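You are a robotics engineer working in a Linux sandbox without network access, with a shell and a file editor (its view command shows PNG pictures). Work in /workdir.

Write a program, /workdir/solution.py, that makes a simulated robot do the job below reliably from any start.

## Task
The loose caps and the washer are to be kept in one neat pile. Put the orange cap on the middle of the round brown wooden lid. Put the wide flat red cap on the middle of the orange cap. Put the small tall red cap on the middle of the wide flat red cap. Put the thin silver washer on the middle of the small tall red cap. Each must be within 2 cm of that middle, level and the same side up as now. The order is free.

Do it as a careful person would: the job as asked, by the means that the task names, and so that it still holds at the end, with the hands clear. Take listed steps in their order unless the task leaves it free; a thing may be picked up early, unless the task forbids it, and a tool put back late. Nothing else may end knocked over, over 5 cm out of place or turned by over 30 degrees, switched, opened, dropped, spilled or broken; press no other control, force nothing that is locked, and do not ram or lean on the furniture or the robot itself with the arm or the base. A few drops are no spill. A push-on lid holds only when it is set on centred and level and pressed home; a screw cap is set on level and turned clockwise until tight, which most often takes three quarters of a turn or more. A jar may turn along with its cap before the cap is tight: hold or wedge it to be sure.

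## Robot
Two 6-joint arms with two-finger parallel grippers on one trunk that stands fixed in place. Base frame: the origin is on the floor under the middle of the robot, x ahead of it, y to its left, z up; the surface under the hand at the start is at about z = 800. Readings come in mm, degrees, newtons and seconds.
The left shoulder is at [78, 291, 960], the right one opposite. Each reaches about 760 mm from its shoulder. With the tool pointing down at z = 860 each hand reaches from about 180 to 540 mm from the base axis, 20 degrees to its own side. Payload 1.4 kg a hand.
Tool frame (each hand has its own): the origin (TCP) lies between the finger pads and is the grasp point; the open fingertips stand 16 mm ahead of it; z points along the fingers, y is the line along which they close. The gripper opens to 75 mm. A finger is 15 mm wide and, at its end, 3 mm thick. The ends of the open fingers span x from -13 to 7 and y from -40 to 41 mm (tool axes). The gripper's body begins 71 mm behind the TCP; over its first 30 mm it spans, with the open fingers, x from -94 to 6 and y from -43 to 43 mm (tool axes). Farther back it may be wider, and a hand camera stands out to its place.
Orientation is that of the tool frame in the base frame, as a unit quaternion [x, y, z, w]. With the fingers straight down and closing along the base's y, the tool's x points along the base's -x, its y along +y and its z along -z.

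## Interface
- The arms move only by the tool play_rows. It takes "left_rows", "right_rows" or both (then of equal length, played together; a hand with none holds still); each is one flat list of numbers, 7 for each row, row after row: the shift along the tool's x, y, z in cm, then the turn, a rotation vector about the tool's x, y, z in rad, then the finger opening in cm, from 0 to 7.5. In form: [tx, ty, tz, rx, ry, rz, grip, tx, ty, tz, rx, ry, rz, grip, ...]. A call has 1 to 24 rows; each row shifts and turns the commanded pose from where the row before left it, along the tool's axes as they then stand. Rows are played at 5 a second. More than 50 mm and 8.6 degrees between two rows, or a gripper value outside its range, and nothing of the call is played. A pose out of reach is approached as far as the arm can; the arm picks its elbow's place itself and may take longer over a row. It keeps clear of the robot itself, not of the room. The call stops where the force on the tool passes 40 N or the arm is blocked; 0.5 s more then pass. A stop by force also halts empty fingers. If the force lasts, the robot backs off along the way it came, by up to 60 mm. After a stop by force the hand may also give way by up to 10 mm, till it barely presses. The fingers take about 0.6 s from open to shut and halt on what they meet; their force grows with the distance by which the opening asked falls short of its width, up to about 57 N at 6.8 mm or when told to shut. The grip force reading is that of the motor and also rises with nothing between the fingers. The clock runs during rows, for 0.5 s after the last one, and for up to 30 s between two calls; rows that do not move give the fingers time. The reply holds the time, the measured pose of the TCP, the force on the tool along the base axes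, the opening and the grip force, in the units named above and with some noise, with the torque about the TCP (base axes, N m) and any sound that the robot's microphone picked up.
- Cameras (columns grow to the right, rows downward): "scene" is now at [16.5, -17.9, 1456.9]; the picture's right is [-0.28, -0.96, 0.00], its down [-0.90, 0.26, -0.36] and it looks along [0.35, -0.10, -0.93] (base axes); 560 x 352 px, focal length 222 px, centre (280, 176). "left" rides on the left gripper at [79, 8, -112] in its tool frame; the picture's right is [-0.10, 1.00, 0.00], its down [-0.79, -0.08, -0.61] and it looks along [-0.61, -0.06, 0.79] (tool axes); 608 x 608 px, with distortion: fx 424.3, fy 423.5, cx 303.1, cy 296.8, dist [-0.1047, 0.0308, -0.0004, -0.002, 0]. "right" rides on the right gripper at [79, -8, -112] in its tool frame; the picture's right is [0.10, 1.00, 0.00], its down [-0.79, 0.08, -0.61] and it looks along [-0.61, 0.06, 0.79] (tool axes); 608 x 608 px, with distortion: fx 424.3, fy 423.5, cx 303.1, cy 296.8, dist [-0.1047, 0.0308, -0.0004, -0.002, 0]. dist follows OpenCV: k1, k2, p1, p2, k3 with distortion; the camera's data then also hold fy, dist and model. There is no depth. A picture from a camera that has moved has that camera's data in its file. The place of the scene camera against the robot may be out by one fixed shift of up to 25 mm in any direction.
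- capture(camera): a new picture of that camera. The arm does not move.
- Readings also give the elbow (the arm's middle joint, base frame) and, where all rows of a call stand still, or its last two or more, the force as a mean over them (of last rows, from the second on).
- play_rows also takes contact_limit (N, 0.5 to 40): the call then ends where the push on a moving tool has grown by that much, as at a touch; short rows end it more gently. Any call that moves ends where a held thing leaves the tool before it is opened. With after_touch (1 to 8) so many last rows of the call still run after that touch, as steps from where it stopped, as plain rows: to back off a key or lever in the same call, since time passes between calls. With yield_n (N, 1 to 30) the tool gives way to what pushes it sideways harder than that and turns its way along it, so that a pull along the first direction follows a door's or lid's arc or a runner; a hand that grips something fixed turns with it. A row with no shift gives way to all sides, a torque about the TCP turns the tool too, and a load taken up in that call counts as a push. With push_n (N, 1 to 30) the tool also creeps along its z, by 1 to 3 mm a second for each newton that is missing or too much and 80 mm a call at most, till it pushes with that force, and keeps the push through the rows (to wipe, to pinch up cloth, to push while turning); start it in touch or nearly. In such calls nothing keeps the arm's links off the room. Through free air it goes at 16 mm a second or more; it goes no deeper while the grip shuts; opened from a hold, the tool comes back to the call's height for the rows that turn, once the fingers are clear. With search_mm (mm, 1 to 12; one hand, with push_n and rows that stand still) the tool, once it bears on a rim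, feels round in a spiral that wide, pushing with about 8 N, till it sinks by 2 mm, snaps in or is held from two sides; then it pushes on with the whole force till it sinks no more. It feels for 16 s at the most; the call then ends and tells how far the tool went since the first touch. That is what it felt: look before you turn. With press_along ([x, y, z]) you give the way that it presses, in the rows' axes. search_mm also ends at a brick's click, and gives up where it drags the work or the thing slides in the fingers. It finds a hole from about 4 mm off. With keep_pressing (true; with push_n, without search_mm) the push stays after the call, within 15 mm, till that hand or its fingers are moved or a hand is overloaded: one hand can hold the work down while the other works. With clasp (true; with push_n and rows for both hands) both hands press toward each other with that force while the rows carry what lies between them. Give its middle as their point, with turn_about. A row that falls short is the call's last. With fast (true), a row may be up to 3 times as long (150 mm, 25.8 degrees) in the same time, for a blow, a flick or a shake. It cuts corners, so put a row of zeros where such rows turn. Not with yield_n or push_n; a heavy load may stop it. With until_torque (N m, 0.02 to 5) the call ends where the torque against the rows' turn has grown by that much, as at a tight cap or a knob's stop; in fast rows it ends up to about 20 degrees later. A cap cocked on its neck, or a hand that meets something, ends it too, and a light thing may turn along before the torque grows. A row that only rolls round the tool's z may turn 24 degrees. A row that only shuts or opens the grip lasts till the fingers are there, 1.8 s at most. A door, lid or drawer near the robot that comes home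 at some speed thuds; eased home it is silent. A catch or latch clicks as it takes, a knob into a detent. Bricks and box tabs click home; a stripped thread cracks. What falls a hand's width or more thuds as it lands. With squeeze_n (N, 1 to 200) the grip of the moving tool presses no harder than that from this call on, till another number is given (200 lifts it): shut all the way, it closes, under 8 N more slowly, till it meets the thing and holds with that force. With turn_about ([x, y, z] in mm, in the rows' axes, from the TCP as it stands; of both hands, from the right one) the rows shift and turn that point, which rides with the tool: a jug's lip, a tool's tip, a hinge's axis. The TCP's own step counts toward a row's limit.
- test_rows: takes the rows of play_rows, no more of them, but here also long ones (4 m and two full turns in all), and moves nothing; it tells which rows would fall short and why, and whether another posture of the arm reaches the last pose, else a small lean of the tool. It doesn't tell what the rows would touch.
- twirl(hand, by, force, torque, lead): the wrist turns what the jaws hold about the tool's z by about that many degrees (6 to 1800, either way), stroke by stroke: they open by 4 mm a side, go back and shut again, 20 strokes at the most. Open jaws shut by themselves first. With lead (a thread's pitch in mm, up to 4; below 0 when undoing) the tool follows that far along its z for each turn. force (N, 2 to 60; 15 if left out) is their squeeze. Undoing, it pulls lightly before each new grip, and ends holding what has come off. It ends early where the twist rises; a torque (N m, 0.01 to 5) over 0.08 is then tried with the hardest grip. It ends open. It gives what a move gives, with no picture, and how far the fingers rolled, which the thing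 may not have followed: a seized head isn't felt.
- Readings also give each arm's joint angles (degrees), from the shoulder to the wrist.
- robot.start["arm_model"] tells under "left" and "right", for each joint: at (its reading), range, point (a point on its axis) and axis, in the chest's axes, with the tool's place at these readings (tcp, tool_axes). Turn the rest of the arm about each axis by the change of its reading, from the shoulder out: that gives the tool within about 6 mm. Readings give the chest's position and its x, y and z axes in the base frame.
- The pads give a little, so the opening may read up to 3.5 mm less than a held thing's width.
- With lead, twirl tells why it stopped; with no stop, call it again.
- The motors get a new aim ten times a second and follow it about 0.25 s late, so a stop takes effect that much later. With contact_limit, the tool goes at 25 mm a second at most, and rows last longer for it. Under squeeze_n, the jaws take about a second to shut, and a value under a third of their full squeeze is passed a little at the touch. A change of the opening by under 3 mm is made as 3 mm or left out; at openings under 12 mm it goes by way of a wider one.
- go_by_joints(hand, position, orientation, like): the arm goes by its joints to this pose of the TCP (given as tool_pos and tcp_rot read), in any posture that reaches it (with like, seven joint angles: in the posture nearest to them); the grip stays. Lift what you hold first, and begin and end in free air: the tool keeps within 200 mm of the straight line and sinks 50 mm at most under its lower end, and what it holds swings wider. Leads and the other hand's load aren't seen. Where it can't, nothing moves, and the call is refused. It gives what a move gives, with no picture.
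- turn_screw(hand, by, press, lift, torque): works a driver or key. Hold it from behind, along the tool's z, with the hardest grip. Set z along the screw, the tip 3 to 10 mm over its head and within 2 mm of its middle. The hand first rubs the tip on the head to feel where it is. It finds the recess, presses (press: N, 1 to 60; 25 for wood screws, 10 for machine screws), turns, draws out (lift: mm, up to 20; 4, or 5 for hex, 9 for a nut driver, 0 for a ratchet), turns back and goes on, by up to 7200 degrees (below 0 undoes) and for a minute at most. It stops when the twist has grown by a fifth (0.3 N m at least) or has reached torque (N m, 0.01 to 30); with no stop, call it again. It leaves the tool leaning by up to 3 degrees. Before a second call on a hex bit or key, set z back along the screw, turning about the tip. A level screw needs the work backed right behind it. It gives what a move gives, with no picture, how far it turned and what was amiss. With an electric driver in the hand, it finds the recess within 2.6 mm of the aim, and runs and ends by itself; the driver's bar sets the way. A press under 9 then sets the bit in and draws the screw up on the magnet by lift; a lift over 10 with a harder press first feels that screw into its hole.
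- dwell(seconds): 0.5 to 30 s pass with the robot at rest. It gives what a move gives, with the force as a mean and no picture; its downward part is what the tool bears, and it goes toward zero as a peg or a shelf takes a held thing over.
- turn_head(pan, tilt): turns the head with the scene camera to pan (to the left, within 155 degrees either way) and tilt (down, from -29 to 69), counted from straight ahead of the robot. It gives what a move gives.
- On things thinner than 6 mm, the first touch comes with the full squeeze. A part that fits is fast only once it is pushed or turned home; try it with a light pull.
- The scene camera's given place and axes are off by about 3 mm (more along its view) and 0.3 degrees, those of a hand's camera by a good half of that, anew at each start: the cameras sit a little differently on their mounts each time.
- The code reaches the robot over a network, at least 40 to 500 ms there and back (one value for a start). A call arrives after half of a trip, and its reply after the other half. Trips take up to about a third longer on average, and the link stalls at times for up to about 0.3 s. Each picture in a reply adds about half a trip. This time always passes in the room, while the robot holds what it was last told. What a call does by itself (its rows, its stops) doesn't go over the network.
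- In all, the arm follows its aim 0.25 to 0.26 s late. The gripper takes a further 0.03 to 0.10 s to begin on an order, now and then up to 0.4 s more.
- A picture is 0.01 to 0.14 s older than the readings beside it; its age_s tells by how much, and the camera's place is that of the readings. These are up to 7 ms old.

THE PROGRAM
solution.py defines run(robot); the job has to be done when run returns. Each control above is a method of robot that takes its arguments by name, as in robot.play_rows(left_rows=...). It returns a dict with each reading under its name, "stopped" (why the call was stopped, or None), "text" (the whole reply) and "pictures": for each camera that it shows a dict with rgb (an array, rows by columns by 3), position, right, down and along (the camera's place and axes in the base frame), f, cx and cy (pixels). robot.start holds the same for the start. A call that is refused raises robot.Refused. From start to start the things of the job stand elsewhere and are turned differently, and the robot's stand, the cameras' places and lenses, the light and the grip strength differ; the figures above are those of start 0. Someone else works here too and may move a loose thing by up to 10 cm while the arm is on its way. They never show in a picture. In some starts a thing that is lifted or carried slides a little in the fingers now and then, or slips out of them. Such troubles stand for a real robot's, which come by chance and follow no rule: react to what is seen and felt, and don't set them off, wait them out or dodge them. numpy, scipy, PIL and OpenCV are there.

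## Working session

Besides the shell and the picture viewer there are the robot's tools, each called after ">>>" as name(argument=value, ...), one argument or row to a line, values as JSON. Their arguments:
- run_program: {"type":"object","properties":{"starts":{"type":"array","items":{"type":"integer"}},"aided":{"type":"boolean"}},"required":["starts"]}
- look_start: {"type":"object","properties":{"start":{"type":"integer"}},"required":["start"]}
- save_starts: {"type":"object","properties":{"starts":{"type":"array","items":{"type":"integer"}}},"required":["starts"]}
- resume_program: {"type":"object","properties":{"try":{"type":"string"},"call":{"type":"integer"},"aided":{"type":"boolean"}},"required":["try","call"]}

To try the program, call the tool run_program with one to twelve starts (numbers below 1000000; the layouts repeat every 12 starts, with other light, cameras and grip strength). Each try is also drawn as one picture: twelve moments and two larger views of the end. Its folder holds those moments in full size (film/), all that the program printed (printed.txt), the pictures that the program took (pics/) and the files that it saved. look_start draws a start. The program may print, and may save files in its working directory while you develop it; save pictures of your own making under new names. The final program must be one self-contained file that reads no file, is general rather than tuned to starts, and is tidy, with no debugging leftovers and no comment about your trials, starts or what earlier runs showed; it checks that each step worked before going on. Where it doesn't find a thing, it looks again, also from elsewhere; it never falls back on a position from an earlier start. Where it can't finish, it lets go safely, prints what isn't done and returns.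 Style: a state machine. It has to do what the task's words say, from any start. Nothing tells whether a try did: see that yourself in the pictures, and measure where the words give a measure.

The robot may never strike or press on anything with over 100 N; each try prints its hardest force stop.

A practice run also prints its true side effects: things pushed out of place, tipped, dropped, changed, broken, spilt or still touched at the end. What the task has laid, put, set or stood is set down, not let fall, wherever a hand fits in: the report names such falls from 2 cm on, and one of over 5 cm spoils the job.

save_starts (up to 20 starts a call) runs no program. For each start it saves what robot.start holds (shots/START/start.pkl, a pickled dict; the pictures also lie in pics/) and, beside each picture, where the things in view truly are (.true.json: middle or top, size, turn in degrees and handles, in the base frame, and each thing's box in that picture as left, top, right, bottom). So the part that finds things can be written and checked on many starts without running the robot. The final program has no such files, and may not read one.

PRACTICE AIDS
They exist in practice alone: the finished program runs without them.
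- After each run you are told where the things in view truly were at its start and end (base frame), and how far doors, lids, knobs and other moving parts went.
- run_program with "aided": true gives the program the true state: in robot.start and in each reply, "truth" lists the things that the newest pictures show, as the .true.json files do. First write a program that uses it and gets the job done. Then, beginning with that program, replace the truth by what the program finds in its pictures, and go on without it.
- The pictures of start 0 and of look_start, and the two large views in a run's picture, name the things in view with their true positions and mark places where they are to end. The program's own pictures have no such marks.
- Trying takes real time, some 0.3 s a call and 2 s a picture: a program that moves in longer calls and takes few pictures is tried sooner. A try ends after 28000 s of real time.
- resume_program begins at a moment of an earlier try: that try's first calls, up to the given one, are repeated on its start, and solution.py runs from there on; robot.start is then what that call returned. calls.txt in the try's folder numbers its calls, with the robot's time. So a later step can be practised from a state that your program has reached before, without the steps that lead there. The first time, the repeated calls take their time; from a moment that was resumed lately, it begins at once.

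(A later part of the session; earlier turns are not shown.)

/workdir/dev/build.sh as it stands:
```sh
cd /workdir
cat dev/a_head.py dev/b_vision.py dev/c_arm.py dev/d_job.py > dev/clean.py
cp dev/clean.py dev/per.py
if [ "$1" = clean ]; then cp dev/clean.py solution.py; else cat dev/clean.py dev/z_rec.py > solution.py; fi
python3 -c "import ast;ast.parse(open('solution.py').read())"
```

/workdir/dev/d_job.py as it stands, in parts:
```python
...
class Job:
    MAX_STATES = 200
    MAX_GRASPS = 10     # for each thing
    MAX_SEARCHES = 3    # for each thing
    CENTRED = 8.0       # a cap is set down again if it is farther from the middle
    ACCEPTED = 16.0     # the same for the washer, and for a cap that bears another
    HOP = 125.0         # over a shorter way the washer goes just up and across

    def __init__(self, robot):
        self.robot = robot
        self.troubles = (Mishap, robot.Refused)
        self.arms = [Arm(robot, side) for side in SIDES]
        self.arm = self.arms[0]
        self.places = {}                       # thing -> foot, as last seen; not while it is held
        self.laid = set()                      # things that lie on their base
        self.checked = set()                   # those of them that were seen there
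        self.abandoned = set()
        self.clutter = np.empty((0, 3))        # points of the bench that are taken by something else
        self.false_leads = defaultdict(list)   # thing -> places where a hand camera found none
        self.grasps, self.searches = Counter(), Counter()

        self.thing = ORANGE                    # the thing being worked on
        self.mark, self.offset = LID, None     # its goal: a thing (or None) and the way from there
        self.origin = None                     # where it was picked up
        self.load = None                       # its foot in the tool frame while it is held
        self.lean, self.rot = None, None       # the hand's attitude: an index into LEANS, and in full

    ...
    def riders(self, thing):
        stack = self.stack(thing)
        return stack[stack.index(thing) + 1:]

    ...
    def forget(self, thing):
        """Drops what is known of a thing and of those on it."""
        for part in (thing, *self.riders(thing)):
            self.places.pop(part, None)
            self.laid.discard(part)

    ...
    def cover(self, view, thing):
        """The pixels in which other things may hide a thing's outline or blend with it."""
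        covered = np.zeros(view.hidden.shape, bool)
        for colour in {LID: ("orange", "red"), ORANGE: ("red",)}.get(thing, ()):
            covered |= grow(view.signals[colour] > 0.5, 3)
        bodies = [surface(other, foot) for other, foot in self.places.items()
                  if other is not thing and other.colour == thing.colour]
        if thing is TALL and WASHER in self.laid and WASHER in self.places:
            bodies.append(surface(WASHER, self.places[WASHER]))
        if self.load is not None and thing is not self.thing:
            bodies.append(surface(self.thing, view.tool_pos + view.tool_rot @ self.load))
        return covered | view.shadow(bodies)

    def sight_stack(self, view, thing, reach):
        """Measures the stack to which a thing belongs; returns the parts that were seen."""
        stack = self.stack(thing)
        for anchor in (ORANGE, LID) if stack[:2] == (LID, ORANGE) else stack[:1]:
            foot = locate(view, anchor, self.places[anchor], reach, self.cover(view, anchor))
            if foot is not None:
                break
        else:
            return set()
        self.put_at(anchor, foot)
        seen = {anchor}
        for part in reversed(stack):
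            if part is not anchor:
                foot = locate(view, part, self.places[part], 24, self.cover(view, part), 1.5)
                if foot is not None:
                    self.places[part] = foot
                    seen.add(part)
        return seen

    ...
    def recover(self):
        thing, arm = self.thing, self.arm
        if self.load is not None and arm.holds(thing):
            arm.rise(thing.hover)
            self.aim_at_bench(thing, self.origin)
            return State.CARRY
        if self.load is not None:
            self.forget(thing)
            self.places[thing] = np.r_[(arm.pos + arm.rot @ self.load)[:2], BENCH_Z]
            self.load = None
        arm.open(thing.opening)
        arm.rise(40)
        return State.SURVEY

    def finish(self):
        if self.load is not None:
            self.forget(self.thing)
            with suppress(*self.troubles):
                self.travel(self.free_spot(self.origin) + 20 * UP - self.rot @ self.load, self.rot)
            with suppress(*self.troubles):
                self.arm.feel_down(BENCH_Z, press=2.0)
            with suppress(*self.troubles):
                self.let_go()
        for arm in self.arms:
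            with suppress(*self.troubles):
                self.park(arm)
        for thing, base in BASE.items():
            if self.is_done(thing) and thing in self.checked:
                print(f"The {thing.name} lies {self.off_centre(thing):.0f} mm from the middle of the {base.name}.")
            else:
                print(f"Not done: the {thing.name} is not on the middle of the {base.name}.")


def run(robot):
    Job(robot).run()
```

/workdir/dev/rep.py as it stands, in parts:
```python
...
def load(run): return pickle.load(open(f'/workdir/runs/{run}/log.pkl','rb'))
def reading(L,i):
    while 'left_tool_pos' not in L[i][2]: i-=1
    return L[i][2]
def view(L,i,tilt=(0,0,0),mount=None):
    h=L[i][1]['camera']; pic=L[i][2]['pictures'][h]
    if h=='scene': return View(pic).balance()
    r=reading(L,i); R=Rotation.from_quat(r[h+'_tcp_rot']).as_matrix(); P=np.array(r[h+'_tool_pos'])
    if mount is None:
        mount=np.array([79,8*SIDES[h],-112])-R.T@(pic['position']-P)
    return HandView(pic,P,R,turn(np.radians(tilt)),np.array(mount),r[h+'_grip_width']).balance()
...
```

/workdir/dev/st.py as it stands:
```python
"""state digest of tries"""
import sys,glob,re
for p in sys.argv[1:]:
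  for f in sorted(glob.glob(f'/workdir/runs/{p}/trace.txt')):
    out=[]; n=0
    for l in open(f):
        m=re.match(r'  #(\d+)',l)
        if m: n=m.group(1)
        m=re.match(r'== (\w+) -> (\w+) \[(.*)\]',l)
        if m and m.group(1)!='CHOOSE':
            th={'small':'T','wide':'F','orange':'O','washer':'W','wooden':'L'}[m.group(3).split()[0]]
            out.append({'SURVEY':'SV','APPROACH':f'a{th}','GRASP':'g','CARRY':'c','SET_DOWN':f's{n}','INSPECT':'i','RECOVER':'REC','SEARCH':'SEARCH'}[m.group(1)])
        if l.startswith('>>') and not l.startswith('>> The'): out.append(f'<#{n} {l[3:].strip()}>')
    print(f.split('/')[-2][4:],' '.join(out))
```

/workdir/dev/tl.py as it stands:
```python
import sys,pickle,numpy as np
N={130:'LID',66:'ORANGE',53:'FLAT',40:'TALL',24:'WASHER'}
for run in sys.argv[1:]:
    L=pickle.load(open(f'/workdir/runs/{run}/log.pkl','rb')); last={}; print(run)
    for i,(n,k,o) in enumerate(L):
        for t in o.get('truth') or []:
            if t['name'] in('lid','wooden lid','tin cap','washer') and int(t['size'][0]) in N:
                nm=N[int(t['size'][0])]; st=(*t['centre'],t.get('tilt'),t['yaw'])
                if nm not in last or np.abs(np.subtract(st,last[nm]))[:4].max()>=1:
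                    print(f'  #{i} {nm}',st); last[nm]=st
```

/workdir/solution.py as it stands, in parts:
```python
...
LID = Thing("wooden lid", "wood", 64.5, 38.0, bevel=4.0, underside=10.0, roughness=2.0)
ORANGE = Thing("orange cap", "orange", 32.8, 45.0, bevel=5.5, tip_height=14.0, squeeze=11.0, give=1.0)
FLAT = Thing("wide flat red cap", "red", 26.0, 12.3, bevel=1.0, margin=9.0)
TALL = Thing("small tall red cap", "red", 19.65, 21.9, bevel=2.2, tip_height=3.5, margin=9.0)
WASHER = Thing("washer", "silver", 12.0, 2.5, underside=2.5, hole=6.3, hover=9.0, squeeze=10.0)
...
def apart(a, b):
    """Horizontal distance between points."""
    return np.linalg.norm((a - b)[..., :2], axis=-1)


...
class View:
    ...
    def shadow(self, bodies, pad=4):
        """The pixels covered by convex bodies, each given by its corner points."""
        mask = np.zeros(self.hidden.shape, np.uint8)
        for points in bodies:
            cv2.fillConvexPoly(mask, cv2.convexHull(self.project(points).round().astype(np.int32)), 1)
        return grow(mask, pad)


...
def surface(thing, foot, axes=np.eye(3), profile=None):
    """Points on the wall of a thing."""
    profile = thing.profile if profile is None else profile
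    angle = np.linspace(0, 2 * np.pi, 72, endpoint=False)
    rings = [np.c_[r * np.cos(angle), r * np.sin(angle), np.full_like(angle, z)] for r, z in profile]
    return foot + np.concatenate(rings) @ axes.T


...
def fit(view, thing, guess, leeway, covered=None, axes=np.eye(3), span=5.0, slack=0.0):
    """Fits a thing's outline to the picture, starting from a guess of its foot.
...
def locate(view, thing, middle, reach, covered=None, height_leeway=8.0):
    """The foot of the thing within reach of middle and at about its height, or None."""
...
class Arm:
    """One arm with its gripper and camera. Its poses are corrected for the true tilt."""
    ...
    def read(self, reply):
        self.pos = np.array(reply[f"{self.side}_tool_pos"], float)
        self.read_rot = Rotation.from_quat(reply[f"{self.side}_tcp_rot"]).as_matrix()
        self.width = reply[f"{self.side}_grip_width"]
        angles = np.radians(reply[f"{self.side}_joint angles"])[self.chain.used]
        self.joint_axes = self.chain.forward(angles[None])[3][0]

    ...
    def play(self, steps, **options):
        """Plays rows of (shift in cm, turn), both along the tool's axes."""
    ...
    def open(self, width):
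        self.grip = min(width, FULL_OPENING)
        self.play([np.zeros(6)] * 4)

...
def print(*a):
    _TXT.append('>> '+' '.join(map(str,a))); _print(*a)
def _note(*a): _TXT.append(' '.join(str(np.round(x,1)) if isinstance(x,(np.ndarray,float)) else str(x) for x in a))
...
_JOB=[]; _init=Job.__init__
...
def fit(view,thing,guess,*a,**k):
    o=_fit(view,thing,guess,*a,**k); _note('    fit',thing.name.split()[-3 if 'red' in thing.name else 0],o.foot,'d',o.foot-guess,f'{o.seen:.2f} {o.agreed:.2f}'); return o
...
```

```bash
cd /workdir; python3 - <<'E'
def sub(f,a,b):
    s=open(f).read(); assert s.count(a)==1,(f,a,s.count(a)); open(f,'w').write(s.replace(a,b))
D='dev/d_job.py'
sub(D,'''            bodies.append(surface(WASHER, self.places[WASHER]))
''','''            covered |= view.shadow([surface(WASHER, self.places[WASHER])], pad=1)
''')
sub(D,'''            if part is not anchor:
                foot = locate(view, part, self.places[part], 24, self.cover(view, part), 1.5)
                if foot is not None:
                    self.places[part] = foot
                    seen.add(part)
''','''            if part is anchor:
                continue
            foot = locate(view, part, self.places[part], 24, self.cover(view, part), 1.5)
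            if foot is None and part is TALL and WASHER in seen:    # little shows of red on red
                guess = np.r_[self.places[WASHER][:2], self.places[TALL][2]]
                sighting = fit(view, TALL, guess, (8, 8, 1.5), self.cover(view, TALL), span=8)
                foot = sighting.foot if sighting.good else None
            if foot is not None:
                self.places[part] = foot
                seen.add(part)
''')
sub(D,'CENTRED = 8.0       #','CENTRED = 11.0      #')
sub(D,'''        self.abandoned = set()
''','''        self.abandoned = set()
        self.fallen = set()                    # things that slipped out of the fingers
''')
sub(D,'''        if self.load is not None:
            self.forget(thing)
            self.places[thing]''','''        if self.load is not None:
            self.fallen |= {thing, *self.riders(thing)}
            self.forget(thing)
            self.places[thing]''')
sub(D,'''                print(f"Not done: the {thing.name} is not on the middle of the {base.name}.")
''','''                print(f"Not done: the {thing.name} is not on the middle of the {base.name}.")
            if thing in self.fallen:
                print(f"The {thing.name} fell on the way, and may have turned over.")
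''')
E
cat > dev/z_fault.py <<'E'


# ======== development: let a load go once, to practise the recovery ========
FAULTS=[(TALL,1,.5),(WASHER,1,.5),(ORANGE,1,.5),(FLAT,1,.5),(TALL,2,.5),(ORANGE,1,.93),(FLAT,1,.97),(TALL,2,.97),(WASHER,1,.2),(FLAT,1,.3),(TALL,2,.25),(WASHER,1,.85)]
_LIDS=[(315,65),(302,-151),(321,28),(283,82),(275,54),(295,62),(307,-19),(262,-96),(338,-40),(345,-74),(326,50),(387,-4)]
_follow=Arm.follow; _F={}
def _ff(self,path,speed=170.0):
    j=_JOB[0]
    if 'f' not in _F and LID in j.places:
        _F['f']=FAULTS[int(abs(self.robot.start['left_joint angles'][0]*10+self.robot.start['right_tool_pos'][0]*10))%12]; _note('FAULT PLAN',_F['f'][0].name,*_F['f'][1:])
    f=_F.get('f')
    if f and j.load is not None and j.thing is f[0] and j.grasps[f[0]]>=f[1] and apart(path[-1][0],self.pos)>35:
        _F['f']=None
        if len(path)==1: path=[(self.pos+t*(path[0][0]-self.pos),path[0][1]) for t in np.linspace(.05,1,20)]
        k=int(f[2]*(len(path)-1)); _follow(self,path[:k],speed)
        w=self.width; self.grip=min(75,w+10); self.play([np.zeros(6)]*3); self.grip=0; self.play([np.zeros(6)]*8); print('FAULT',f[0].name,self.pos.round())
        path=path[k:]
    return _follow(self,path,speed)
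Arm.follow=_ff
E
sh dev/build.sh; cat dev/z_fault.py >> solution.py; python3 - <<'E'
import pickle,glob
for r in sorted(glob.glob('/workdir/runs/01[23]_*')):
    st=pickle.load(open(r+'/log.pkl','rb'))[0][2]; print(r[-3:],int(abs(st['left_joint angles'][0]*10+st['right_tool_pos'][0]*10))%12,end='; ')
E
```

```text
200 1; 201 6; 202 11; 203 5; 204 5; 205 7; 206 3; 207 6; 208 9; 209 5; 210 7; 211 2; 212 6; 213 2; 214 0; 215 3; 216 6; 217 8; 218 8; 219 9; 220 11; 221 2; 222 5; 223 2; 
```

```bash
cd /workdir; python3 - <<'E'
import pickle,glob
K=[]
for r in sorted(glob.glob('/workdir/runs/012_*')):
    st=pickle.load(open(r+'/log.pkl','rb'))[0][2]; K.append([*st['left_tool_pos'],*st['right_tool_pos']])
s=open('dev/z_fault.py').read().split('\n')
s=[f'_KEYS=np.array({K})' if l.startswith('_LIDS') else l for l in s]
s='\n'.join(s).replace("int(abs(self.robot.start['left_joint angles'][0]*10+self.robot.start['right_tool_pos'][0]*10))%12","int(np.abs(_KEYS-np.r_[self.robot.start['left_tool_pos'],self.robot.start['right_tool_pos']]).sum(1).argmin())")
open('dev/z_fault.py','w').write(s)
E
sh dev/build.sh; cat dev/z_fault.py >> solution.py; python3 -c "import ast;ast.parse(open('solution.py').read())"
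```

```text
(no output)
```

>>> run_program(
  starts=[200,201,202,203,204,205,206,207,208,209,210,211],
  aided=true,
)

```text
start 200: the program ran to its end; ended at 239 s after 173 calls; force stops 0; side effects: none; picture: runs/014_start200/film.png
truly, at the start (base frame, mm): lid middle [500.0, -150.0, 823.0], turned -90.0 degrees; wooden lid middle [338.0, -40.0, 819.0], turned -62.0 degrees; tin cap middle [440.0, 100.0, 806.0], turned -90.0 degrees; lid middle [480.0, -10.0, 811.0], turned -90.0 degrees; washer middle [288.0, -288.0, 801.0], turned 128.0 degrees; brake pad middle [538.0, -455.0, 806.0], turned -120.0 degrees; wire brush middle [515.0, -650.0, 820.0], turned -86.0 degrees; flake of brake lining middle [548.0, 295.0, 801.0], turned -82.0 degrees; oily cotton waste middle [639.0, 173.0, 819.0]
truly, at the end (base frame, mm): lid middle [334.0, -40.0, 861.0], turned -66.0 degrees; wooden lid middle [338.0, -40.0, 819.0], turned -62.0 degrees; tin cap middle [332.0, -40.0, 889.0], turned -142.0 degrees; lid middle [333.0, -37.0, 906.0], turned -18.0 degrees; washer middle [330.0, -37.0, 919.0], turned 170.0 degrees; brake pad middle [538.0, -455.0, 806.0], turned -120.0 degrees; pale cotton waste middle [616.0, 374.0, 825.0]; wire brush middle [515.0, -650.0, 820.0], turned -86.0 degrees; screwdriver middle [581.0, -316.0, 810.0], turned 150.0 degrees
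FAULT small tall red cap [ 386. -144.  893.]
small tall red cap: it slipped out of the fingers
The orange cap lies 4 mm from the middle of the wooden lid.
The wide flat red cap lies 1 mm from the middle of the orange cap.
The small tall red cap lies 3 mm from the middle of the wide flat red cap.
The small tall red cap fell on the way, and may have turned over.
The washer lies 5 mm from the middle of the small tall red cap.

start 201: the program ran to its end; ended at 290 s after 167 calls; force stops 0; side effects: washer tipped; picture: runs/014_start201/film.png
truly, at the start (base frame, mm): lid middle [500.0, -150.0, 823.0], turned -90.0 degrees; wooden lid middle [345.0, -74.0, 819.0], turned 38.0 degrees; tin cap middle [440.0, 100.0, 806.0], turned -90.0 degrees; lid middle [480.0, -10.0, 811.0], turned -90.0 degrees; washer middle [258.0, -219.0, 801.0], turned -96.0 degrees; plaster chip middle [576.0, 249.0, 802.0], turned -60.0 degrees; oily cotton waste middle [639.0, 173.0, 819.0]; brake pad middle [538.0, -455.0, 806.0], turned -120.0 degrees; screwdriver middle [581.0, -316.0, 810.0], turned 150.0 degrees; flanged cup middle [711.0, -165.0, 905.0], turned -82.0 degrees
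truly, at the end (base frame, mm): lid middle [343.0, -76.0, 861.0], turned -70.0 degrees; wooden lid middle [345.0, -74.0, 819.0], turned 38.0 degrees; tin cap middle [343.0, -76.0, 889.0], turned -114.0 degrees; lid middle [345.0, -74.0, 906.0], turned 121.0 degrees; washer middle [344.0, -74.0, 919.0], turned -128.0 degrees; brake pad middle [538.0, -455.0, 806.0], turned -120.0 degrees; pale cotton waste middle [616.0, 374.0, 825.0]; wire brush middle [515.0, -650.0, 820.0], turned -86.0 degrees; screwdriver middle [581.0, -316.0, 810.0], turned 150.0 degrees
FAULT washer [ 285. -220.  846.]
washer: it slipped out of the fingers
The orange cap lies 2 mm from the middle of the wooden lid.
The wide flat red cap lies 1 mm from the middle of the orange cap.
The small tall red cap lies 4 mm from the middle of the wide flat red cap.
The washer lies 3 mm from the middle of the small tall red cap.
The washer fell on the way, and may have turned over.

start 202: the program ran to its end; ended at 343 s after 217 calls; force stops 0; side effects: none; picture: runs/014_start202/film.png
truly, at the start (base frame, mm): lid middle [550.0, -50.0, 823.0], turned -90.0 degrees; wooden lid middle [326.0, 50.0, 819.0], turned 132.0 degrees; tin cap middle [490.0, 200.0, 806.0], turned -90.0 degrees; lid middle [530.0, 90.0, 811.0], turned -90.0 degrees; washer middle [482.0, -170.0, 801.0], turned -89.0 degrees; brake pad middle [588.0, -355.0, 806.0], turned -120.0 degrees; screwdriver middle [631.0, -216.0, 810.0], turned 150.0 degrees; flake of brake lining middle [598.0, 395.0, 801.0], turned -82.0 degrees; oily cotton waste middle [689.0, 273.0, 819.0]
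truly, at the end (base frame, mm): lid middle [321.0, 54.0, 861.0], turned -79.0 degrees; wooden lid middle [326.0, 50.0, 819.0], turned 132.0 degrees; tin cap middle [320.0, 55.0, 889.0], turned -121.0 degrees; lid middle [322.0, 57.0, 906.0], turned -90.0 degrees; washer middle [322.0, 58.0, 919.0], turned -60.0 degrees; wire brush middle [565.0, -550.0, 820.0], turned -86.0 degrees; brake pad middle [588.0, -355.0, 806.0], turned -120.0 degrees; degreaser spray trigger middle [577.0, -716.0, 1025.0], turned to -0.0 degrees (shut 0.0, open 20.0)
truly, parts that move: degreaser spray trigger turns from 0 (shut) to 20 (open) degrees: -0 at the start, -0 to -0 on the way, -0 at the end
FAULT orange cap [441.  -6. 898.]
orange cap: it slipped out of the fingers
orange cap: it is not where it was
orange cap: it did not come to rest where it should
The orange cap lies 7 mm from the middle of the wooden lid.
The orange cap fell on the way, and may have turned over.
The wide flat red cap lies 2 mm from the middle of the orange cap.
The small tall red cap lies 4 mm from the middle of the wide flat red cap.
The washer lies 1 mm from the middle of the small tall red cap.

start 203: the program ran to its end; ended at 345 s after 182 calls; force stops 0; side effects: none; picture: runs/014_start203/film.png
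truly, at the start (base frame, mm): lid middle [550.0, -100.0, 823.0], turned -90.0 degrees; wooden lid middle [387.0, -4.0, 819.0], turned 81.0 degrees; tin cap middle [490.0, 150.0, 806.0], turned -90.0 degrees; lid middle [530.0, 40.0, 811.0], turned -90.0 degrees; washer middle [373.0, -253.0, 801.0], turned 17.0 degrees; brake pad middle [588.0, -405.0, 806.0], turned -120.0 degrees
truly, at the end (base frame, mm): lid middle [386.0, -3.0, 861.0], turned -71.0 degrees; wooden lid middle [387.0, -4.0, 819.0], turned 81.0 degrees; tin cap middle [383.0, -2.0, 889.0], turned -159.0 degrees; lid middle [384.0, 0.0, 906.0], turned -47.0 degrees; washer middle [383.0, 1.0, 919.0], turned 40.0 degrees; brake pad middle [588.0, -405.0, 806.0], turned -120.0 degrees; wire brush middle [565.0, -600.0, 820.0], turned -86.0 degrees
FAULT wide flat red cap [441.  80. 937.]
wide flat red cap: it slipped out of the fingers
The orange cap lies 1 mm from the middle of the wooden lid.
The wide flat red cap lies 3 mm from the middle of the orange cap.
The wide flat red cap fell on the way, and may have turned over.
The small tall red cap lies 3 mm from the middle of the wide flat red cap.
The washer lies 3 mm from the middle of the small tall red cap.

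start 204: the program ran to its end; ended at 346 s after 197 calls; force stops 0; side effects: none; picture: runs/014_start204/film.png
truly, at the start (base frame, mm): lid middle [500.0, -50.0, 823.0], turned -90.0 degrees; wooden lid middle [315.0, 65.0, 819.0], turned 80.0 degrees; tin cap middle [440.0, 200.0, 806.0], turned -90.0 degrees; lid middle [480.0, 90.0, 811.0], turned -90.0 degrees; washer middle [342.0, -246.0, 801.0], turned 25.0 degrees; brake pad middle [538.0, -355.0, 806.0], turned -120.0 degrees; screwdriver middle [581.0, -216.0, 810.0], turned 150.0 degrees; oily cotton waste middle [639.0, 273.0, 819.0]; flake of brake lining middle [548.0, 395.0, 801.0], turned -82.0 degrees; flanged cup middle [711.0, -65.0, 905.0], turned -82.0 degrees; brake pad middle [665.0, -328.0, 806.0], turned 173.0 degrees
truly, at the end (base frame, mm): lid middle [314.0, 66.0, 861.0], turned -65.0 degrees; wooden lid middle [315.0, 65.0, 819.0], turned 80.0 degrees; tin cap middle [311.0, 67.0, 889.0], turned -117.0 degrees; lid middle [313.0, 65.0, 906.0], turned -64.0 degrees; washer middle [319.0, 69.0, 919.0], turned 38.0 degrees; brake pad middle [538.0, -355.0, 806.0], turned -120.0 degrees; wire brush middle [515.0, -550.0, 820.0], turned -86.0 degrees; pale cotton waste middle [616.0, 474.0, 825.0]; nut middle [614.0, -565.0, 818.0], turned -50.0 degrees; degreaser spray middle [540.0, -750.0, 935.0], turned -70.0 degrees
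truly, parts that move: degreaser spray trigger turns from 0 (shut) to 20 (open) degrees: -0 at the start, -0 to -0 on the way, -0 at the end
FAULT small tall red cap [337. -73. 907.]
small tall red cap: it slipped out of the fingers
washer: it is out of reach
washer: it is out of reach
The orange cap lies 0 mm from the middle of the wooden lid.
The wide flat red cap lies 1 mm from the middle of the orange cap.
The small tall red cap lies 3 mm from the middle of the wide flat red cap.
The small tall red cap fell on the way, and may have turned over.
The washer lies 7 mm from the middle of the small tall red cap.
The washer fell on the way, and may have turned over.

start 205: the program ran to its end; ended at 316 s after 224 calls; force stops 0; side effects: none; picture: runs/014_start205/film.png
truly, at the start (base frame, mm): lid middle [500.0, -100.0, 823.0], turned -90.0 degrees; wooden lid middle [302.0, -151.0, 819.0], turned 26.0 degrees; tin cap middle [440.0, 150.0, 806.0], turned -90.0 degrees; lid middle [480.0, 40.0, 811.0], turned -90.0 degrees; washer middle [416.0, -89.0, 801.0], turned -38.0 degrees; brake pad middle [538.0, -405.0, 806.0], turned -120.0 degrees; screwdriver middle [581.0, -266.0, 810.0], turned 150.0 degrees; flanged cup middle [711.0, -115.0, 905.0], turned -82.0 degrees; flake of brake lining middle [548.0, 345.0, 801.0], turned -82.0 degrees; oily cotton waste middle [639.0, 223.0, 819.0]
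truly, at the end (base frame, mm): lid middle [299.0, -154.0, 861.0], turned -47.0 degrees; wooden lid middle [302.0, -151.0, 819.0], turned 26.0 degrees; tin cap middle [297.0, -153.0, 889.0], turned -131.0 degrees; lid middle [298.0, -152.0, 906.0], turned -21.0 degrees; washer middle [297.0, -153.0, 919.0], turned 42.0 degrees; brake pad middle [538.0, -405.0, 806.0], turned -120.0 degrees; wire brush middle [515.0, -600.0, 820.0], turned -86.0 degrees; pale cotton waste middle [616.0, 424.0, 825.0]; screwdriver middle [581.0, -266.0, 810.0], turned 150.0 degrees; nut middle [614.0, -615.0, 818.0], turned -50.0 degrees
truly, parts that move: degreaser spray trigger turns from 0 (shut) to 20 (open) degrees: -0 at the start, -0 to -0 on the way, -0 at the end
FAULT orange cap [ 310. -134.  897.]
orange cap: stopped in row 3 (right hand): the held thing left the tool
orange cap: it is out of reach
orange cap: it is out of reach
The orange cap lies 4 mm from the middle of the wooden lid.
The orange cap fell on the way, and may have turned over.
The wide flat red cap lies 2 mm from the middle of the orange cap.
The small tall red cap lies 2 mm from the middle of the wide flat red cap.
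The washer lies 2 mm from the middle of the small tall red cap.

start 206: the program ran to its end; ended at 312 s after 178 calls; force stops 0; side effects: none; picture: runs/014_start206/film.png
truly, at the start (base frame, mm): lid middle [550.0, -50.0, 823.0], turned -90.0 degrees; wooden lid middle [321.0, 28.0, 819.0], turned -18.0 degrees; tin cap middle [490.0, 200.0, 806.0], turned -90.0 degrees; lid middle [530.0, 90.0, 811.0], turned -90.0 degrees; washer middle [343.0, -148.0, 801.0], turned 19.0 degrees; oily cotton waste middle [689.0, 273.0, 819.0]
truly, at the end (base frame, mm): lid middle [321.0, 26.0, 861.0], turned -64.0 degrees; wooden lid middle [321.0, 28.0, 819.0], turned -18.0 degrees; tin cap middle [322.0, 28.0, 889.0], turned 19.0 degrees; lid middle [323.0, 29.0, 906.0], turned -22.0 degrees; washer middle [321.0, 30.0, 919.0], turned 85.0 degrees; brake pad middle [588.0, -355.0, 806.0], turned -120.0 degrees; wire brush middle [565.0, -550.0, 820.0], turned -86.0 degrees
truly, parts that move: degreaser spray trigger turns from 0 (shut) to 20 (open) degrees: -0 at the start, -0 to -0 on the way, -0 at the end
FAULT wide flat red cap [329.  44. 944.]
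wide flat red cap: it slipped out of the fingers
The orange cap lies 1 mm from the middle of the wooden lid.
The wide flat red cap lies 4 mm from the middle of the orange cap.
The wide flat red cap fell on the way, and may have turned over.
The small tall red cap lies 2 mm from the middle of the wide flat red cap.
The washer lies 2 mm from the middle of the small tall red cap.

start 207: the program ran to its end; ended at 337 s after 207 calls; force stops 0; side effects: washer tipped; picture: runs/014_start207/film.png
truly, at the start (base frame, mm): lid middle [500.0, -100.0, 823.0], turned -90.0 degrees; wooden lid middle [283.0, 82.0, 819.0], turned -180.0 degrees; tin cap middle [440.0, 150.0, 806.0], turned -90.0 degrees; lid middle [480.0, 40.0, 811.0], turned -90.0 degrees; washer middle [408.0, -226.0, 801.0], turned 158.0 degrees; brake pad middle [538.0, -405.0, 806.0], turned -120.0 degrees; screwdriver middle [581.0, -266.0, 810.0], turned 150.0 degrees; flanged cup middle [711.0, -115.0, 905.0], turned -82.0 degrees; flake of brake lining middle [548.0, 345.0, 801.0], turned -82.0 degrees; oily cotton waste middle [639.0, 223.0, 819.0]; valve body middle [711.0, -115.0, 841.0], turned -70.0 degrees
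truly, at the end (base frame, mm): lid middle [277.0, 82.0, 861.0], turned -34.0 degrees; wooden lid middle [283.0, 82.0, 819.0], turned -180.0 degrees; tin cap middle [275.0, 81.0, 889.0], turned -106.0 degrees; lid middle [410.0, -8.0, 820.0], turned 143.0 degrees; washer middle [352.0, -77.0, 801.0], turned 145.0 degrees; brake pad middle [538.0, -405.0, 806.0], turned -120.0 degrees; wire brush middle [515.0, -600.0, 820.0], turned -86.0 degrees; pale cotton waste middle [616.0, 424.0, 825.0]; screwdriver middle [581.0, -266.0, 810.0], turned 150.0 degrees; nut middle [614.0, -615.0, 818.0], turned -50.0 degrees
 out of reach
washer: the way there is out of reach
washer: the way there is out of reach
washer: the way there is out of reach
washer: the way there is out of reach
washer: the way there is out of reach
washer: the way there is out of reach
washer: the way there is out of reach
washer: the way there is out of reach
washer: the way there is out of reach
washer: the way there is out of reach
washer: the way there is out of reach
washer: the way there is out of reach
washer: the way there is out of reach
washer: the way there is out of reach
washer: the way there is out of reach
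washer: the way there is out of reach
washer: the way there is out of reach
washer: the way there is out of reach
washer: the way there is out of reach
washer: the way there is out of reach
washer: the way there is out of reach
washer: the way there is out of reach
washer: the way there is out of reach
washer: the way there is out of reach
washer: the way there is out of reach
washer: the way there is out of reach
washer: the way there is out of reach
washer: the way there is out of reach
washer: the way there is out of reach
washer: the way there is out of reach
washer: the way there is out of reach
washer: the way there is out of reach
washer: the way there is out of reach
washer: the way there is out of reach
washer: the way there is out of reach
washer: the way there is out of reach
washer: the way there is out of reach
washer: the way there is out of reach
washer: the way there is out of reach
washer: the way there is out of reach
washer: the way there is out of reach
washer: the way there is out of reach
washer: the way there is out of reach
washer: the way there is out of reach
washer: the way there is out of reach
washer: the way there is out of reach
washer: the way there is out of reach
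washer: the way there is out of reach
washer: the way there is out of reach
washer: the way there is out of reach
washer: the way there is out of reach
washer: the way there is out of reach
washer: the way there is out of reach
washer: the way there is out of reach
washer: the way there is out of reach
The orange cap lies 4 mm from the middle of the wooden lid.
The wide flat red cap lies 2 mm from the middle of the orange cap.
Not done: the small tall red cap is not on the middle of the wide flat red cap.
The small tall red cap fell on the way, and may have turned over.
Not done: the washer is not on the middle of the small tall red cap.
The washer fell on the way, and may have turned over.

start 208: the program ran to its end; ended at 266 s after 208 calls; force stops 0; side effects: none; picture: runs/014_start208/film.png
truly, at the start (base frame, mm): lid middle [500.0, -100.0, 823.0], turned -90.0 degrees; wooden lid middle [275.0, 54.0, 819.0], turned -9.0 degrees; tin cap middle [440.0, 150.0, 806.0], turned -90.0 degrees; lid middle [480.0, 40.0, 811.0], turned -90.0 degrees; washer middle [338.0, -183.0, 801.0], turned 42.0 degrees; brake pad middle [538.0, -405.0, 806.0], turned -120.0 degrees; wire brush middle [515.0, -600.0, 820.0], turned -86.0 degrees; flake of brake lining middle [548.0, 346.0, 801.0], turned -82.0 degrees; oily cotton waste middle [639.0, 223.0, 819.0]; nut middle [614.0, -615.0, 818.0], turned -50.0 degrees
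truly, at the end (base frame, mm): lid middle [274.0, 53.0, 861.0], turned -58.0 degrees; wooden lid middle [275.0, 54.0, 819.0], turned -9.0 degrees; tin cap middle [274.0, 55.0, 889.0], turned -118.0 degrees; lid middle [275.0, 58.0, 906.0], turned 5.0 degrees; washer middle [275.0, 56.0, 919.0], turned 66.0 degrees; brake pad middle [538.0, -405.0, 806.0], turned -120.0 degrees; wire brush middle [515.0, -600.0, 820.0], turned -86.0 degrees; pale cotton waste middle [616.0, 424.0, 825.0]; degreaser spray trigger middle [527.0, -766.0, 1025.0], turned to -0.0 degrees (shut 0.0, open 20.0); screwdriver middle [581.0, -266.0, 810.0], turned 150.0 degrees; nut middle [614.0, -615.0, 818.0], turned -50.0 degrees
truly, parts that move: degreaser spray trigger turns from 0 (shut) to 20 (open) degrees: -0 at the start, -0 to -0 on the way, -0 at the end
FAULT washer [ 254. -148.  848.]
washer: it slipped out of the fingers
The orange cap lies 1 mm from the middle of the wooden lid.
The wide flat red cap lies 4 mm from the middle of the orange cap.
The small tall red cap lies 3 mm from the middle of the wide flat red cap.
The washer lies 4 mm from the middle of the small tall red cap.
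The washer fell on the way, and may have turned over.

start 209: the program ran to its end; ended at 285 s after 181 calls; force stops 0; side effects: none; picture: runs/014_start209/film.png
truly, at the start (base frame, mm): lid middle [500.0, -150.0, 823.0], turned -90.0 degrees; wooden lid middle [295.0, 62.0, 819.0], turned -13.0 degrees; tin cap middle [440.0, 100.0, 806.0], turned -90.0 degrees; lid middle [480.0, -10.0, 811.0], turned -90.0 degrees; washer middle [399.0, -189.0, 801.0], turned 32.0 degrees; brake pad middle [538.0, -455.0, 806.0], turned -120.0 degrees; screwdriver middle [581.0, -316.0, 810.0], turned 150.0 degrees; flanged cup middle [711.0, -165.0, 905.0], turned -82.0 degrees; oily cotton waste middle [639.0, 173.0, 819.0]; valve body middle [710.0, -165.0, 841.0], turned -70.0 degrees; brake pad middle [665.0, -428.0, 806.0], turned 173.0 degrees
truly, at the end (base frame, mm): lid middle [291.0, 60.0, 861.0], turned -54.0 degrees; wooden lid middle [295.0, 62.0, 819.0], turned -13.0 degrees; tin cap middle [292.0, 60.0, 889.0], turned -144.0 degrees; lid middle [293.0, 64.0, 906.0], turned -72.0 degrees; washer middle [295.0, 64.0, 919.0], turned 61.0 degrees; brake pad middle [538.0, -455.0, 806.0], turned -120.0 degrees; wire brush middle [515.0, -650.0, 820.0], turned -86.0 degrees; pale cotton waste middle [616.0, 374.0, 825.0]; screwdriver middle [581.0, -316.0, 810.0], turned 150.0 degrees
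FAULT wide flat red cap [406.  88. 932.]
wide flat red cap: it slipped out of the fingers
The orange cap lies 3 mm from the middle of the wooden lid.
The wide flat red cap lies 2 mm from the middle of the orange cap.
The wide flat red cap fell on the way, and may have turned over.
The small tall red cap lies 5 mm from the middle of the wide flat red cap.
The washer lies 2 mm from the middle of the small tall red cap.

start 210: the program ran to its end; ended at 649 s after 326 calls; force stops 0; side effects: none; picture: runs/014_start210/film.png
truly, at the start (base frame, mm): lid middle [500.0, -150.0, 823.0], turned -90.0 degrees; wooden lid middle [307.0, -19.0, 819.0], turned -47.0 degrees; tin cap middle [440.0, 100.0, 806.0], turned -90.0 degrees; lid middle [480.0, -10.0, 811.0], turned -90.0 degrees; washer middle [274.0, -252.0, 801.0], turned 147.0 degrees; brake pad middle [538.0, -455.0, 806.0], turned -120.0 degrees; screwdriver middle [581.0, -316.0, 810.0], turned 150.0 degrees; flanged cup middle [711.0, -165.0, 905.0], turned -82.0 degrees; oily cotton waste middle [639.0, 173.0, 819.0]; valve body middle [710.0, -165.0, 841.0], turned -70.0 degrees; brake pad middle [665.0, -428.0, 806.0], turned 173.0 degrees
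truly, at the end (base frame, mm): lid middle [500.0, -150.0, 823.0], turned -90.0 degrees; wooden lid middle [307.0, -19.0, 819.0], turned -47.0 degrees; tin cap middle [440.0, 100.0, 806.0], turned -90.0 degrees; lid middle [306.0, -206.0, 811.0], turned -32.0 degrees; washer middle [298.0, -215.0, 823.0], turned 145.0 degrees; brake pad middle [538.0, -455.0, 806.0], turned -120.0 degrees; wire brush middle [515.0, -650.0, 820.0], turned -86.0 degrees; pale cotton waste middle [616.0, 374.0, 825.0]; screwdriver middle [581.0, -316.0, 810.0], turned 150.0 degrees
hand): the held thing left the tool
washer: it is out of reach
washer: it is out of reach
washer: the arm did not get where it was sent
washer: the arm did not get where it was sent
washer: the arm did not get where it was sent
washer: the arm did not get where it was sent
washer: the arm did not get where it was sent
washer: the arm did not get where it was sent
washer: the arm did not get where it was sent
washer: the arm did not get where it was sent
washer: the arm did not get where it was sent
washer: the arm did not get where it was sent
washer: the arm did not get where it was sent
washer: the arm did not get where it was sent
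washer: the arm did not get where it was sent
washer: the arm did not get where it was sent
washer: the arm did not get where it was sent
washer: the arm did not get where it was sent
washer: the arm did not get where it was sent
washer: the arm did not get where it was sent
washer: the arm did not get where it was sent
washer: the arm did not get where it was sent
washer: the arm did not get where it was sent
washer: the arm did not get where it was sent
washer: the arm did not get where it was sent
washer: the arm did not get where it was sent
washer: the arm did not get where it was sent
washer: the arm did not get where it was sent
washer: the arm did not get where it was sent
washer: the arm did not get where it was sent
washer: the arm did not get where it was sent
washer: the arm did not get where it was sent
washer: the arm did not get where it was sent
washer: the arm did not get where it was sent
washer: the arm did not get where it was sent
washer: the arm did not get where it was sent
washer: the arm did not get where it was sent
washer: the arm did not get where it was sent
washer: the arm did not get where it was sent
washer: the arm did not get where it was sent
washer: the arm did not get where it was sent
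washer: the arm did not get where it was sent
washer: the arm did not get where it was sent
washer: the arm did not get where it was sent
washer: the arm did not get where it was sent
washer: the arm did not get where it was sent
washer: the arm did not get where it was sent
Not done: the orange cap is not on the middle of the wooden lid.
Not done: the wide flat red cap is not on the middle of the orange cap.
Not done: the small tall red cap is not on the middle of the wide flat red cap.
Not done: the washer is not on the middle of the small tall red cap.
The washer fell on the way, and may have turned over.

start 211: the program ran to its end; ended at 970 s after 478 calls; force stops 0; side effects: none; picture: runs/014_start211/film.png
truly, at the start (base frame, mm): lid middle [500.0, -150.0, 823.0], turned -90.0 degrees; wooden lid middle [262.0, -96.0, 819.0], turned -99.0 degrees; tin cap middle [440.0, 100.0, 806.0], turned -90.0 degrees; lid middle [480.0, -10.0, 811.0], turned -90.0 degrees; washer middle [417.0, -152.0, 801.0], turned 103.0 degrees; brake pad middle [538.0, -455.0, 806.0], turned -120.0 degrees; plaster chip middle [576.0, 249.0, 802.0], turned -60.0 degrees; screwdriver middle [581.0, -316.0, 810.0], turned 150.0 degrees; flanged cup middle [711.0, -165.0, 905.0], turned -82.0 degrees; oily cotton waste middle [639.0, 173.0, 819.0]
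truly, at the end (base frame, mm): lid middle [500.0, -150.0, 823.0], turned -90.0 degrees; wooden lid middle [262.0, -96.0, 819.0], turned -99.0 degrees; tin cap middle [440.0, 100.0, 806.0], turned -90.0 degrees; lid middle [404.0, -93.0, 811.0], turned -111.0 degrees; washer middle [408.0, -106.0, 823.0], turned 102.0 degrees; brake pad middle [538.0, -455.0, 806.0], turned -120.0 degrees; pale cotton waste middle [616.0, 374.0, 825.0]; wire brush middle [515.0, -650.0, 820.0], turned -86.0 degrees; screwdriver middle [581.0, -316.0, 810.0], turned 150.0 degrees
FAULT washer [408. -93. 851.]
washer: it slipped out of the fingers
washer: it is not where it was put
washer: it is not where it was put
washer: it is not where it was put
washer: it is not where it was put
washer: it is not where it was put
washer: it is not where it was put
washer: it is not where it was put
washer: it is not where it was put
washer: it is not where it was put
washer: it is not where it was put
washer: it is not where it was put
washer: it is not where it was put
washer: it is not where it was put
washer: it is not where it was put
washer: it is not where it was put
washer: it is not where it was put
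washer: it is not where it was put
washer: it is not where it was put
washer: it is not where it was put
washer: it is not where it was put
washer: it is not where it was put
washer: it is not where it was put
washer: it is not where it was put
washer: it is not where it was put
washer: it is not where it was put
washer: it is not where it was put
washer: it is not where it was put
washer: it is not where it was put
washer: it is not where it was put
washer: it is not where it was put
washer: it is not where it was put
washer: it is not where it was put
washer: it is not where it was put
washer: it is not where it was put
washer: it is not where it was put
washer: it is not where it was put
washer: it is not where it was put
Not done: the orange cap is not on the middle of the wooden lid.
Not done: the wide flat red cap is not on the middle of the orange cap.
Not done: the small tall red cap is not on the middle of the wide flat red cap.
Not done: the washer is not on the middle of the small tall red cap.
The washer fell on the way, and may have turned over.
```

```bash
cd /workdir; python3 dev/st.py '014*' | cut -c1-620; python3 dev/tl.py 014_start210 014_start211 014_start207 | cut -c1-100 | grep -v "LID\|ORANGE\|FLAT" | head -70
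```

```text
start200 SV aT g <#23 FAULT small tall red cap [ 386. -144.  893.]> <#24 small tall red cap: it slipped out of the fingers> REC SV aT g c s56 aW g c s83 i aO g c s107 i aF g c s140 i aT g c s170 i
start201 SV aT g c s31 aW g c <#51 FAULT washer [ 285. -220.  846.]> <#52 washer: it slipped out of the fingers> REC SV aW g c s82 i aO g c s105 i aF g c s133 i aT g c s164 i
start202 SV aT g c s32 aW g c s62 i aO g <#79 FAULT orange cap [441.  -6. 898.]> <#80 orange cap: it slipped out of the fingers> REC SV i <#90 orange cap: it is not where it was> aO SV i aO g c <#117 orange cap: it did not come to rest where it should> REC c s130 SV i aO g c s158 i aF g c s185 i aT g c s214 i
start203 SV aT g c s32 aW g c s62 i aO g c s87 i aF g <#109 FAULT wide flat red cap [441.  80. 937.]> <#110 wide flat red cap: it slipped out of the fingers> REC SV i i aF g c s150 i aT g c s179 i
start204 SV aT g c s31 aW g c s64 i aO g c s89 i aF g c s117 i aT g <#140 FAULT small tall red cap [337. -73. 907.]> <#141 small tall red cap: it slipped out of the fingers> REC SV i <#148 washer: it is out of reach> aW SV i <#153 washer: it is out of reach> aW SV i SEARCH i aT g c s194 i
start205 SV aT g c s30 aW g aW aT g c s69 aW g c s94 i aO g <#117 FAULT orange cap [ 310. -134.  897.]> <#118 orange cap: stopped in row 3 (right hand): the held thing left the tool> REC SV i <#125 orange cap: it is out of reach> aO SV i <#130 orange cap: it is out of reach> aO SV i SEARCH aO g c s159 i aF g c s188 i aT g c s221 i
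start206 SV aT g c s34 aW g c s61 i aO g c s86 i aF g <#105 FAULT wide flat red cap [329.  44. 944.]> <#106 wide flat red cap: it slipped out of the fingers> REC SV i i aF g c s143 i aT g c s175 i
start207 SV aT g c s27 aW g c s54 i aO g c s78 i aF g c s109 i aT g <#132 FAULT small tall red cap [285.  67. 942.]> <#133 small tall red cap: it slipped out of the fingers> REC SV i <#141 small tall red cap: it is out of reach> aT SV i SEARCH aT g c s169 aW g <#193 washer: the small tall red cap is not in sight> <#193 washer: the way there is out of reach> <#193 washer: the way there is out of reach> <#193 washer: the way there is out of reach> <#193 washer: the way there is out of reach> <#193 washer: the way there is out of reach> <#193 washer: the way there is out of reach> <#193 washer: the way there is out 
start208 SV aT g c s33 aW g aW aT g c s69 aW g c <#88 FAULT washer [ 254. -148.  848.]> <#89 washer: it slipped out of the fingers> REC SV aW g c s123 i aO g c s146 i aF g c s175 i aT g c s204 i
start209 SV aT g c s32 aW g c s61 i aO g c s87 i aF g <#110 FAULT wide flat red cap [406.  88. 932.]> <#111 wide flat red cap: it slipped out of the fingers> REC SV i i aF g c s149 i aT g c s177 i
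start210 SV aT g c s31 aW g c <#47 washer: stopped in row 6 (right hand): the held thing left the tool> REC SV <#52 washer: it is out of reach> aW SV <#54 washer: it is out of reach> aW SV SEARCH <#59 washer: the arm did not get where it was sent> REC SV <#65 washer: the arm did not get where it was sent> REC SV <#71 washer: the arm did not get where it was sent> REC SV <#77 washer: the arm did not get where it was sent> REC SV <#83 washer: the arm did not get where it was sent> REC SV <#89 washer: the arm did not get where it was sent> REC SV <#95 washer: the arm did not get where it was sent> REC SV <#101 washe
start211 SV aT g c s34 aW g c <#59 FAULT washer [408. -93. 851.]> <#60 washer: it slipped out of the fingers> REC SV aW <#73 washer: it is not where it was put> i SV aW <#84 washer: it is not where it was put> i SV aW <#95 washer: it is not where it was put> i SV aW <#106 washer: it is not where it was put> i SV aW <#117 washer: it is not where it was put> i SV aW <#128 washer: it is not where it was put> i SV aW <#139 washer: it is not where it was put> i SV aW <#150 washer: it is not where it was put> i SV aW <#161 washer: it is not where it was put> i SV aW <#172 washer: it is not where it was put> i SV aW <#1
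014_start210
  #0 TALL (480.0, -10.0, 811.0, 0, -90.0)
  #0 WASHER (274.0, -252.0, 801.0, 0, 147.0)
  #19 TALL (478.0, -11.0, 820.0, 1, -90.0)
  #21 TALL (278.0, -272.0, 856.0, 0, -32.0)
  #22 TALL (279.0, -272.0, 862.0, 1, -32.0)
  #24 TALL (305.0, -207.0, 825.0, 0, -32.0)
  #26 TALL (306.0, -206.0, 814.0, 0, -32.0)
  #27 TALL (306.0, -206.0, 811.0, 0, -32.0)
  #43 WASHER (274.0, -253.0, 802.0, 0, 146.0)
  #44 WASHER (274.0, -252.0, 813.0, 0, 146.0)
  #46 WASHER (275.0, -252.0, 834.0, 0, 146.0)
  #47 WASHER (298.0, -215.0, 823.0, 0, 145.0)
014_start211
  #0 TALL (480.0, -10.0, 811.0, 0, -90.0)
  #0 WASHER (417.0, -152.0, 801.0, 0, 103.0)
  #22 TALL (483.0, -9.0, 815.0, 1, -90.0)
  #23 TALL (478.0, -12.0, 820.0, 1, -90.0)
  #24 TALL (479.0, -12.0, 820.0, 1, -90.0)
  #25 TALL (415.0, -166.0, 860.0, 2, -110.0)
  #27 TALL (406.0, -92.0, 824.0, 1, -110.0)
  #29 TALL (403.0, -93.0, 813.0, 0, -111.0)
  #30 TALL (404.0, -93.0, 811.0, 0, -111.0)
  #53 WASHER (417.0, -153.0, 802.0, 0, 102.0)
  #54 WASHER (416.0, -153.0, 809.0, 1, 102.0)
  #56 WASHER (416.0, -152.0, 834.0, 0, 102.0)
  #57 WASHER (408.0, -106.0, 836.0, 0, 102.0)
  #58 WASHER (408.0, -106.0, 823.0, 0, 102.0)
014_start207
  #0 TALL (480.0, 40.0, 811.0, 0, -90.0)
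  #0 WASHER (408.0, -226.0, 801.0, 0, 158.0)
  #16 TALL (481.0, 39.0, 811.0, 1, -91.0)
  #17 TALL (481.0, 39.0, 826.0, 1, -91.0)
  #19 TALL (402.0, -244.0, 848.0, 1, -66.0)
  #21 TALL (402.0, -171.0, 828.0, 1, -66.0)
  #23 TALL (399.0, -173.0, 814.0, 0, -66.0)
  #24 TALL (401.0, -173.0, 813.0, 1, -66.0)
  #25 TALL (400.0, -173.0, 813.0, 1, -66.0)
  #26 TALL (401.0, -173.0, 811.0, 0, -66.0)
  #42 WASHER (408.0, -226.0, 812.0, 0, 158.0)
  #44 WASHER (407.0, -226.0, 831.0, 0, 158.0)
  #45 WASHER (402.0, -173.0, 832.0, 1, 159.0)
  #47 WASHER (400.0, -171.0, 828.0, 0, 159.0)
  #48 WASHER (401.0, -171.0, 826.0, 0, 159.0)
  #49 WASHER (400.0, -171.0, 823.0, 0, 159.0)
  #52 WASHER (398.0, -171.0, 825.0, 0, 159.0)
  #53 WASHER (398.0, -171.0, 823.0, 0, 159.0)
  #127 TALL (401.0, -172.0, 811.0, 0, -66.0)
  #127 WASHER (398.0, -170.0, 824.0, 0, 159.0)
  #128 TALL (400.0, -173.0, 826.0, 0, -66.0)
  #128 WASHER (397.0, -171.0, 838.0, 0, 159.0)
  #130 TALL (288.0, 66.0, 930.0, 1, -28.0)
  #130 WASHER (284.0, 66.0, 942.0, 1, -163.0)
  #131 TALL (297.0, 41.0, 858.0, 90, 34.0)
  #131 WASHER (370.0, -53.0, 801.0, 180, -127.0)
  #158 TALL (297.0, 41.0, 874.0, 90, 33.0)
  #160 TALL (351.0, -32.0, 901.0, 90, 111.0)
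  #161 TALL (374.0, -58.0, 869.0, 91, 143.0)
  #162 TALL (374.0, -57.0, 868.0, 91, 143.0)
  #163 TALL (411.0, -8.0, 826.0, 91, 143.0)
  #165 TALL (410.0, -8.0, 820.0, 90, 142.0)
  #185 WASHER (369.0, -54.0, 809.0, 179, -127.0)
  #187 WASHER (412.0, -21.0, 870.0, 179, 153.0)
  #188 WASHER (416.0, -19.0, 888.0, 179, 145.0)
  #190 WASHER (399.0, -55.0, 896.0, 180, 145.0)
  #191 WASHER (399.0, -55.0, 897.0, 180, 145.0)
  #192 WASHER (455.0, -10.0, 896.0, 179, 144.0)
  #193 WASHER (455.0, -10.0, 897.0, 179, 144.0)
  #194 WASHER (354.0, -76.0, 825.0, 179, 145.0)
  #195 WASHER (353.0, -76.0, 821.0, 179, 145.0)
```

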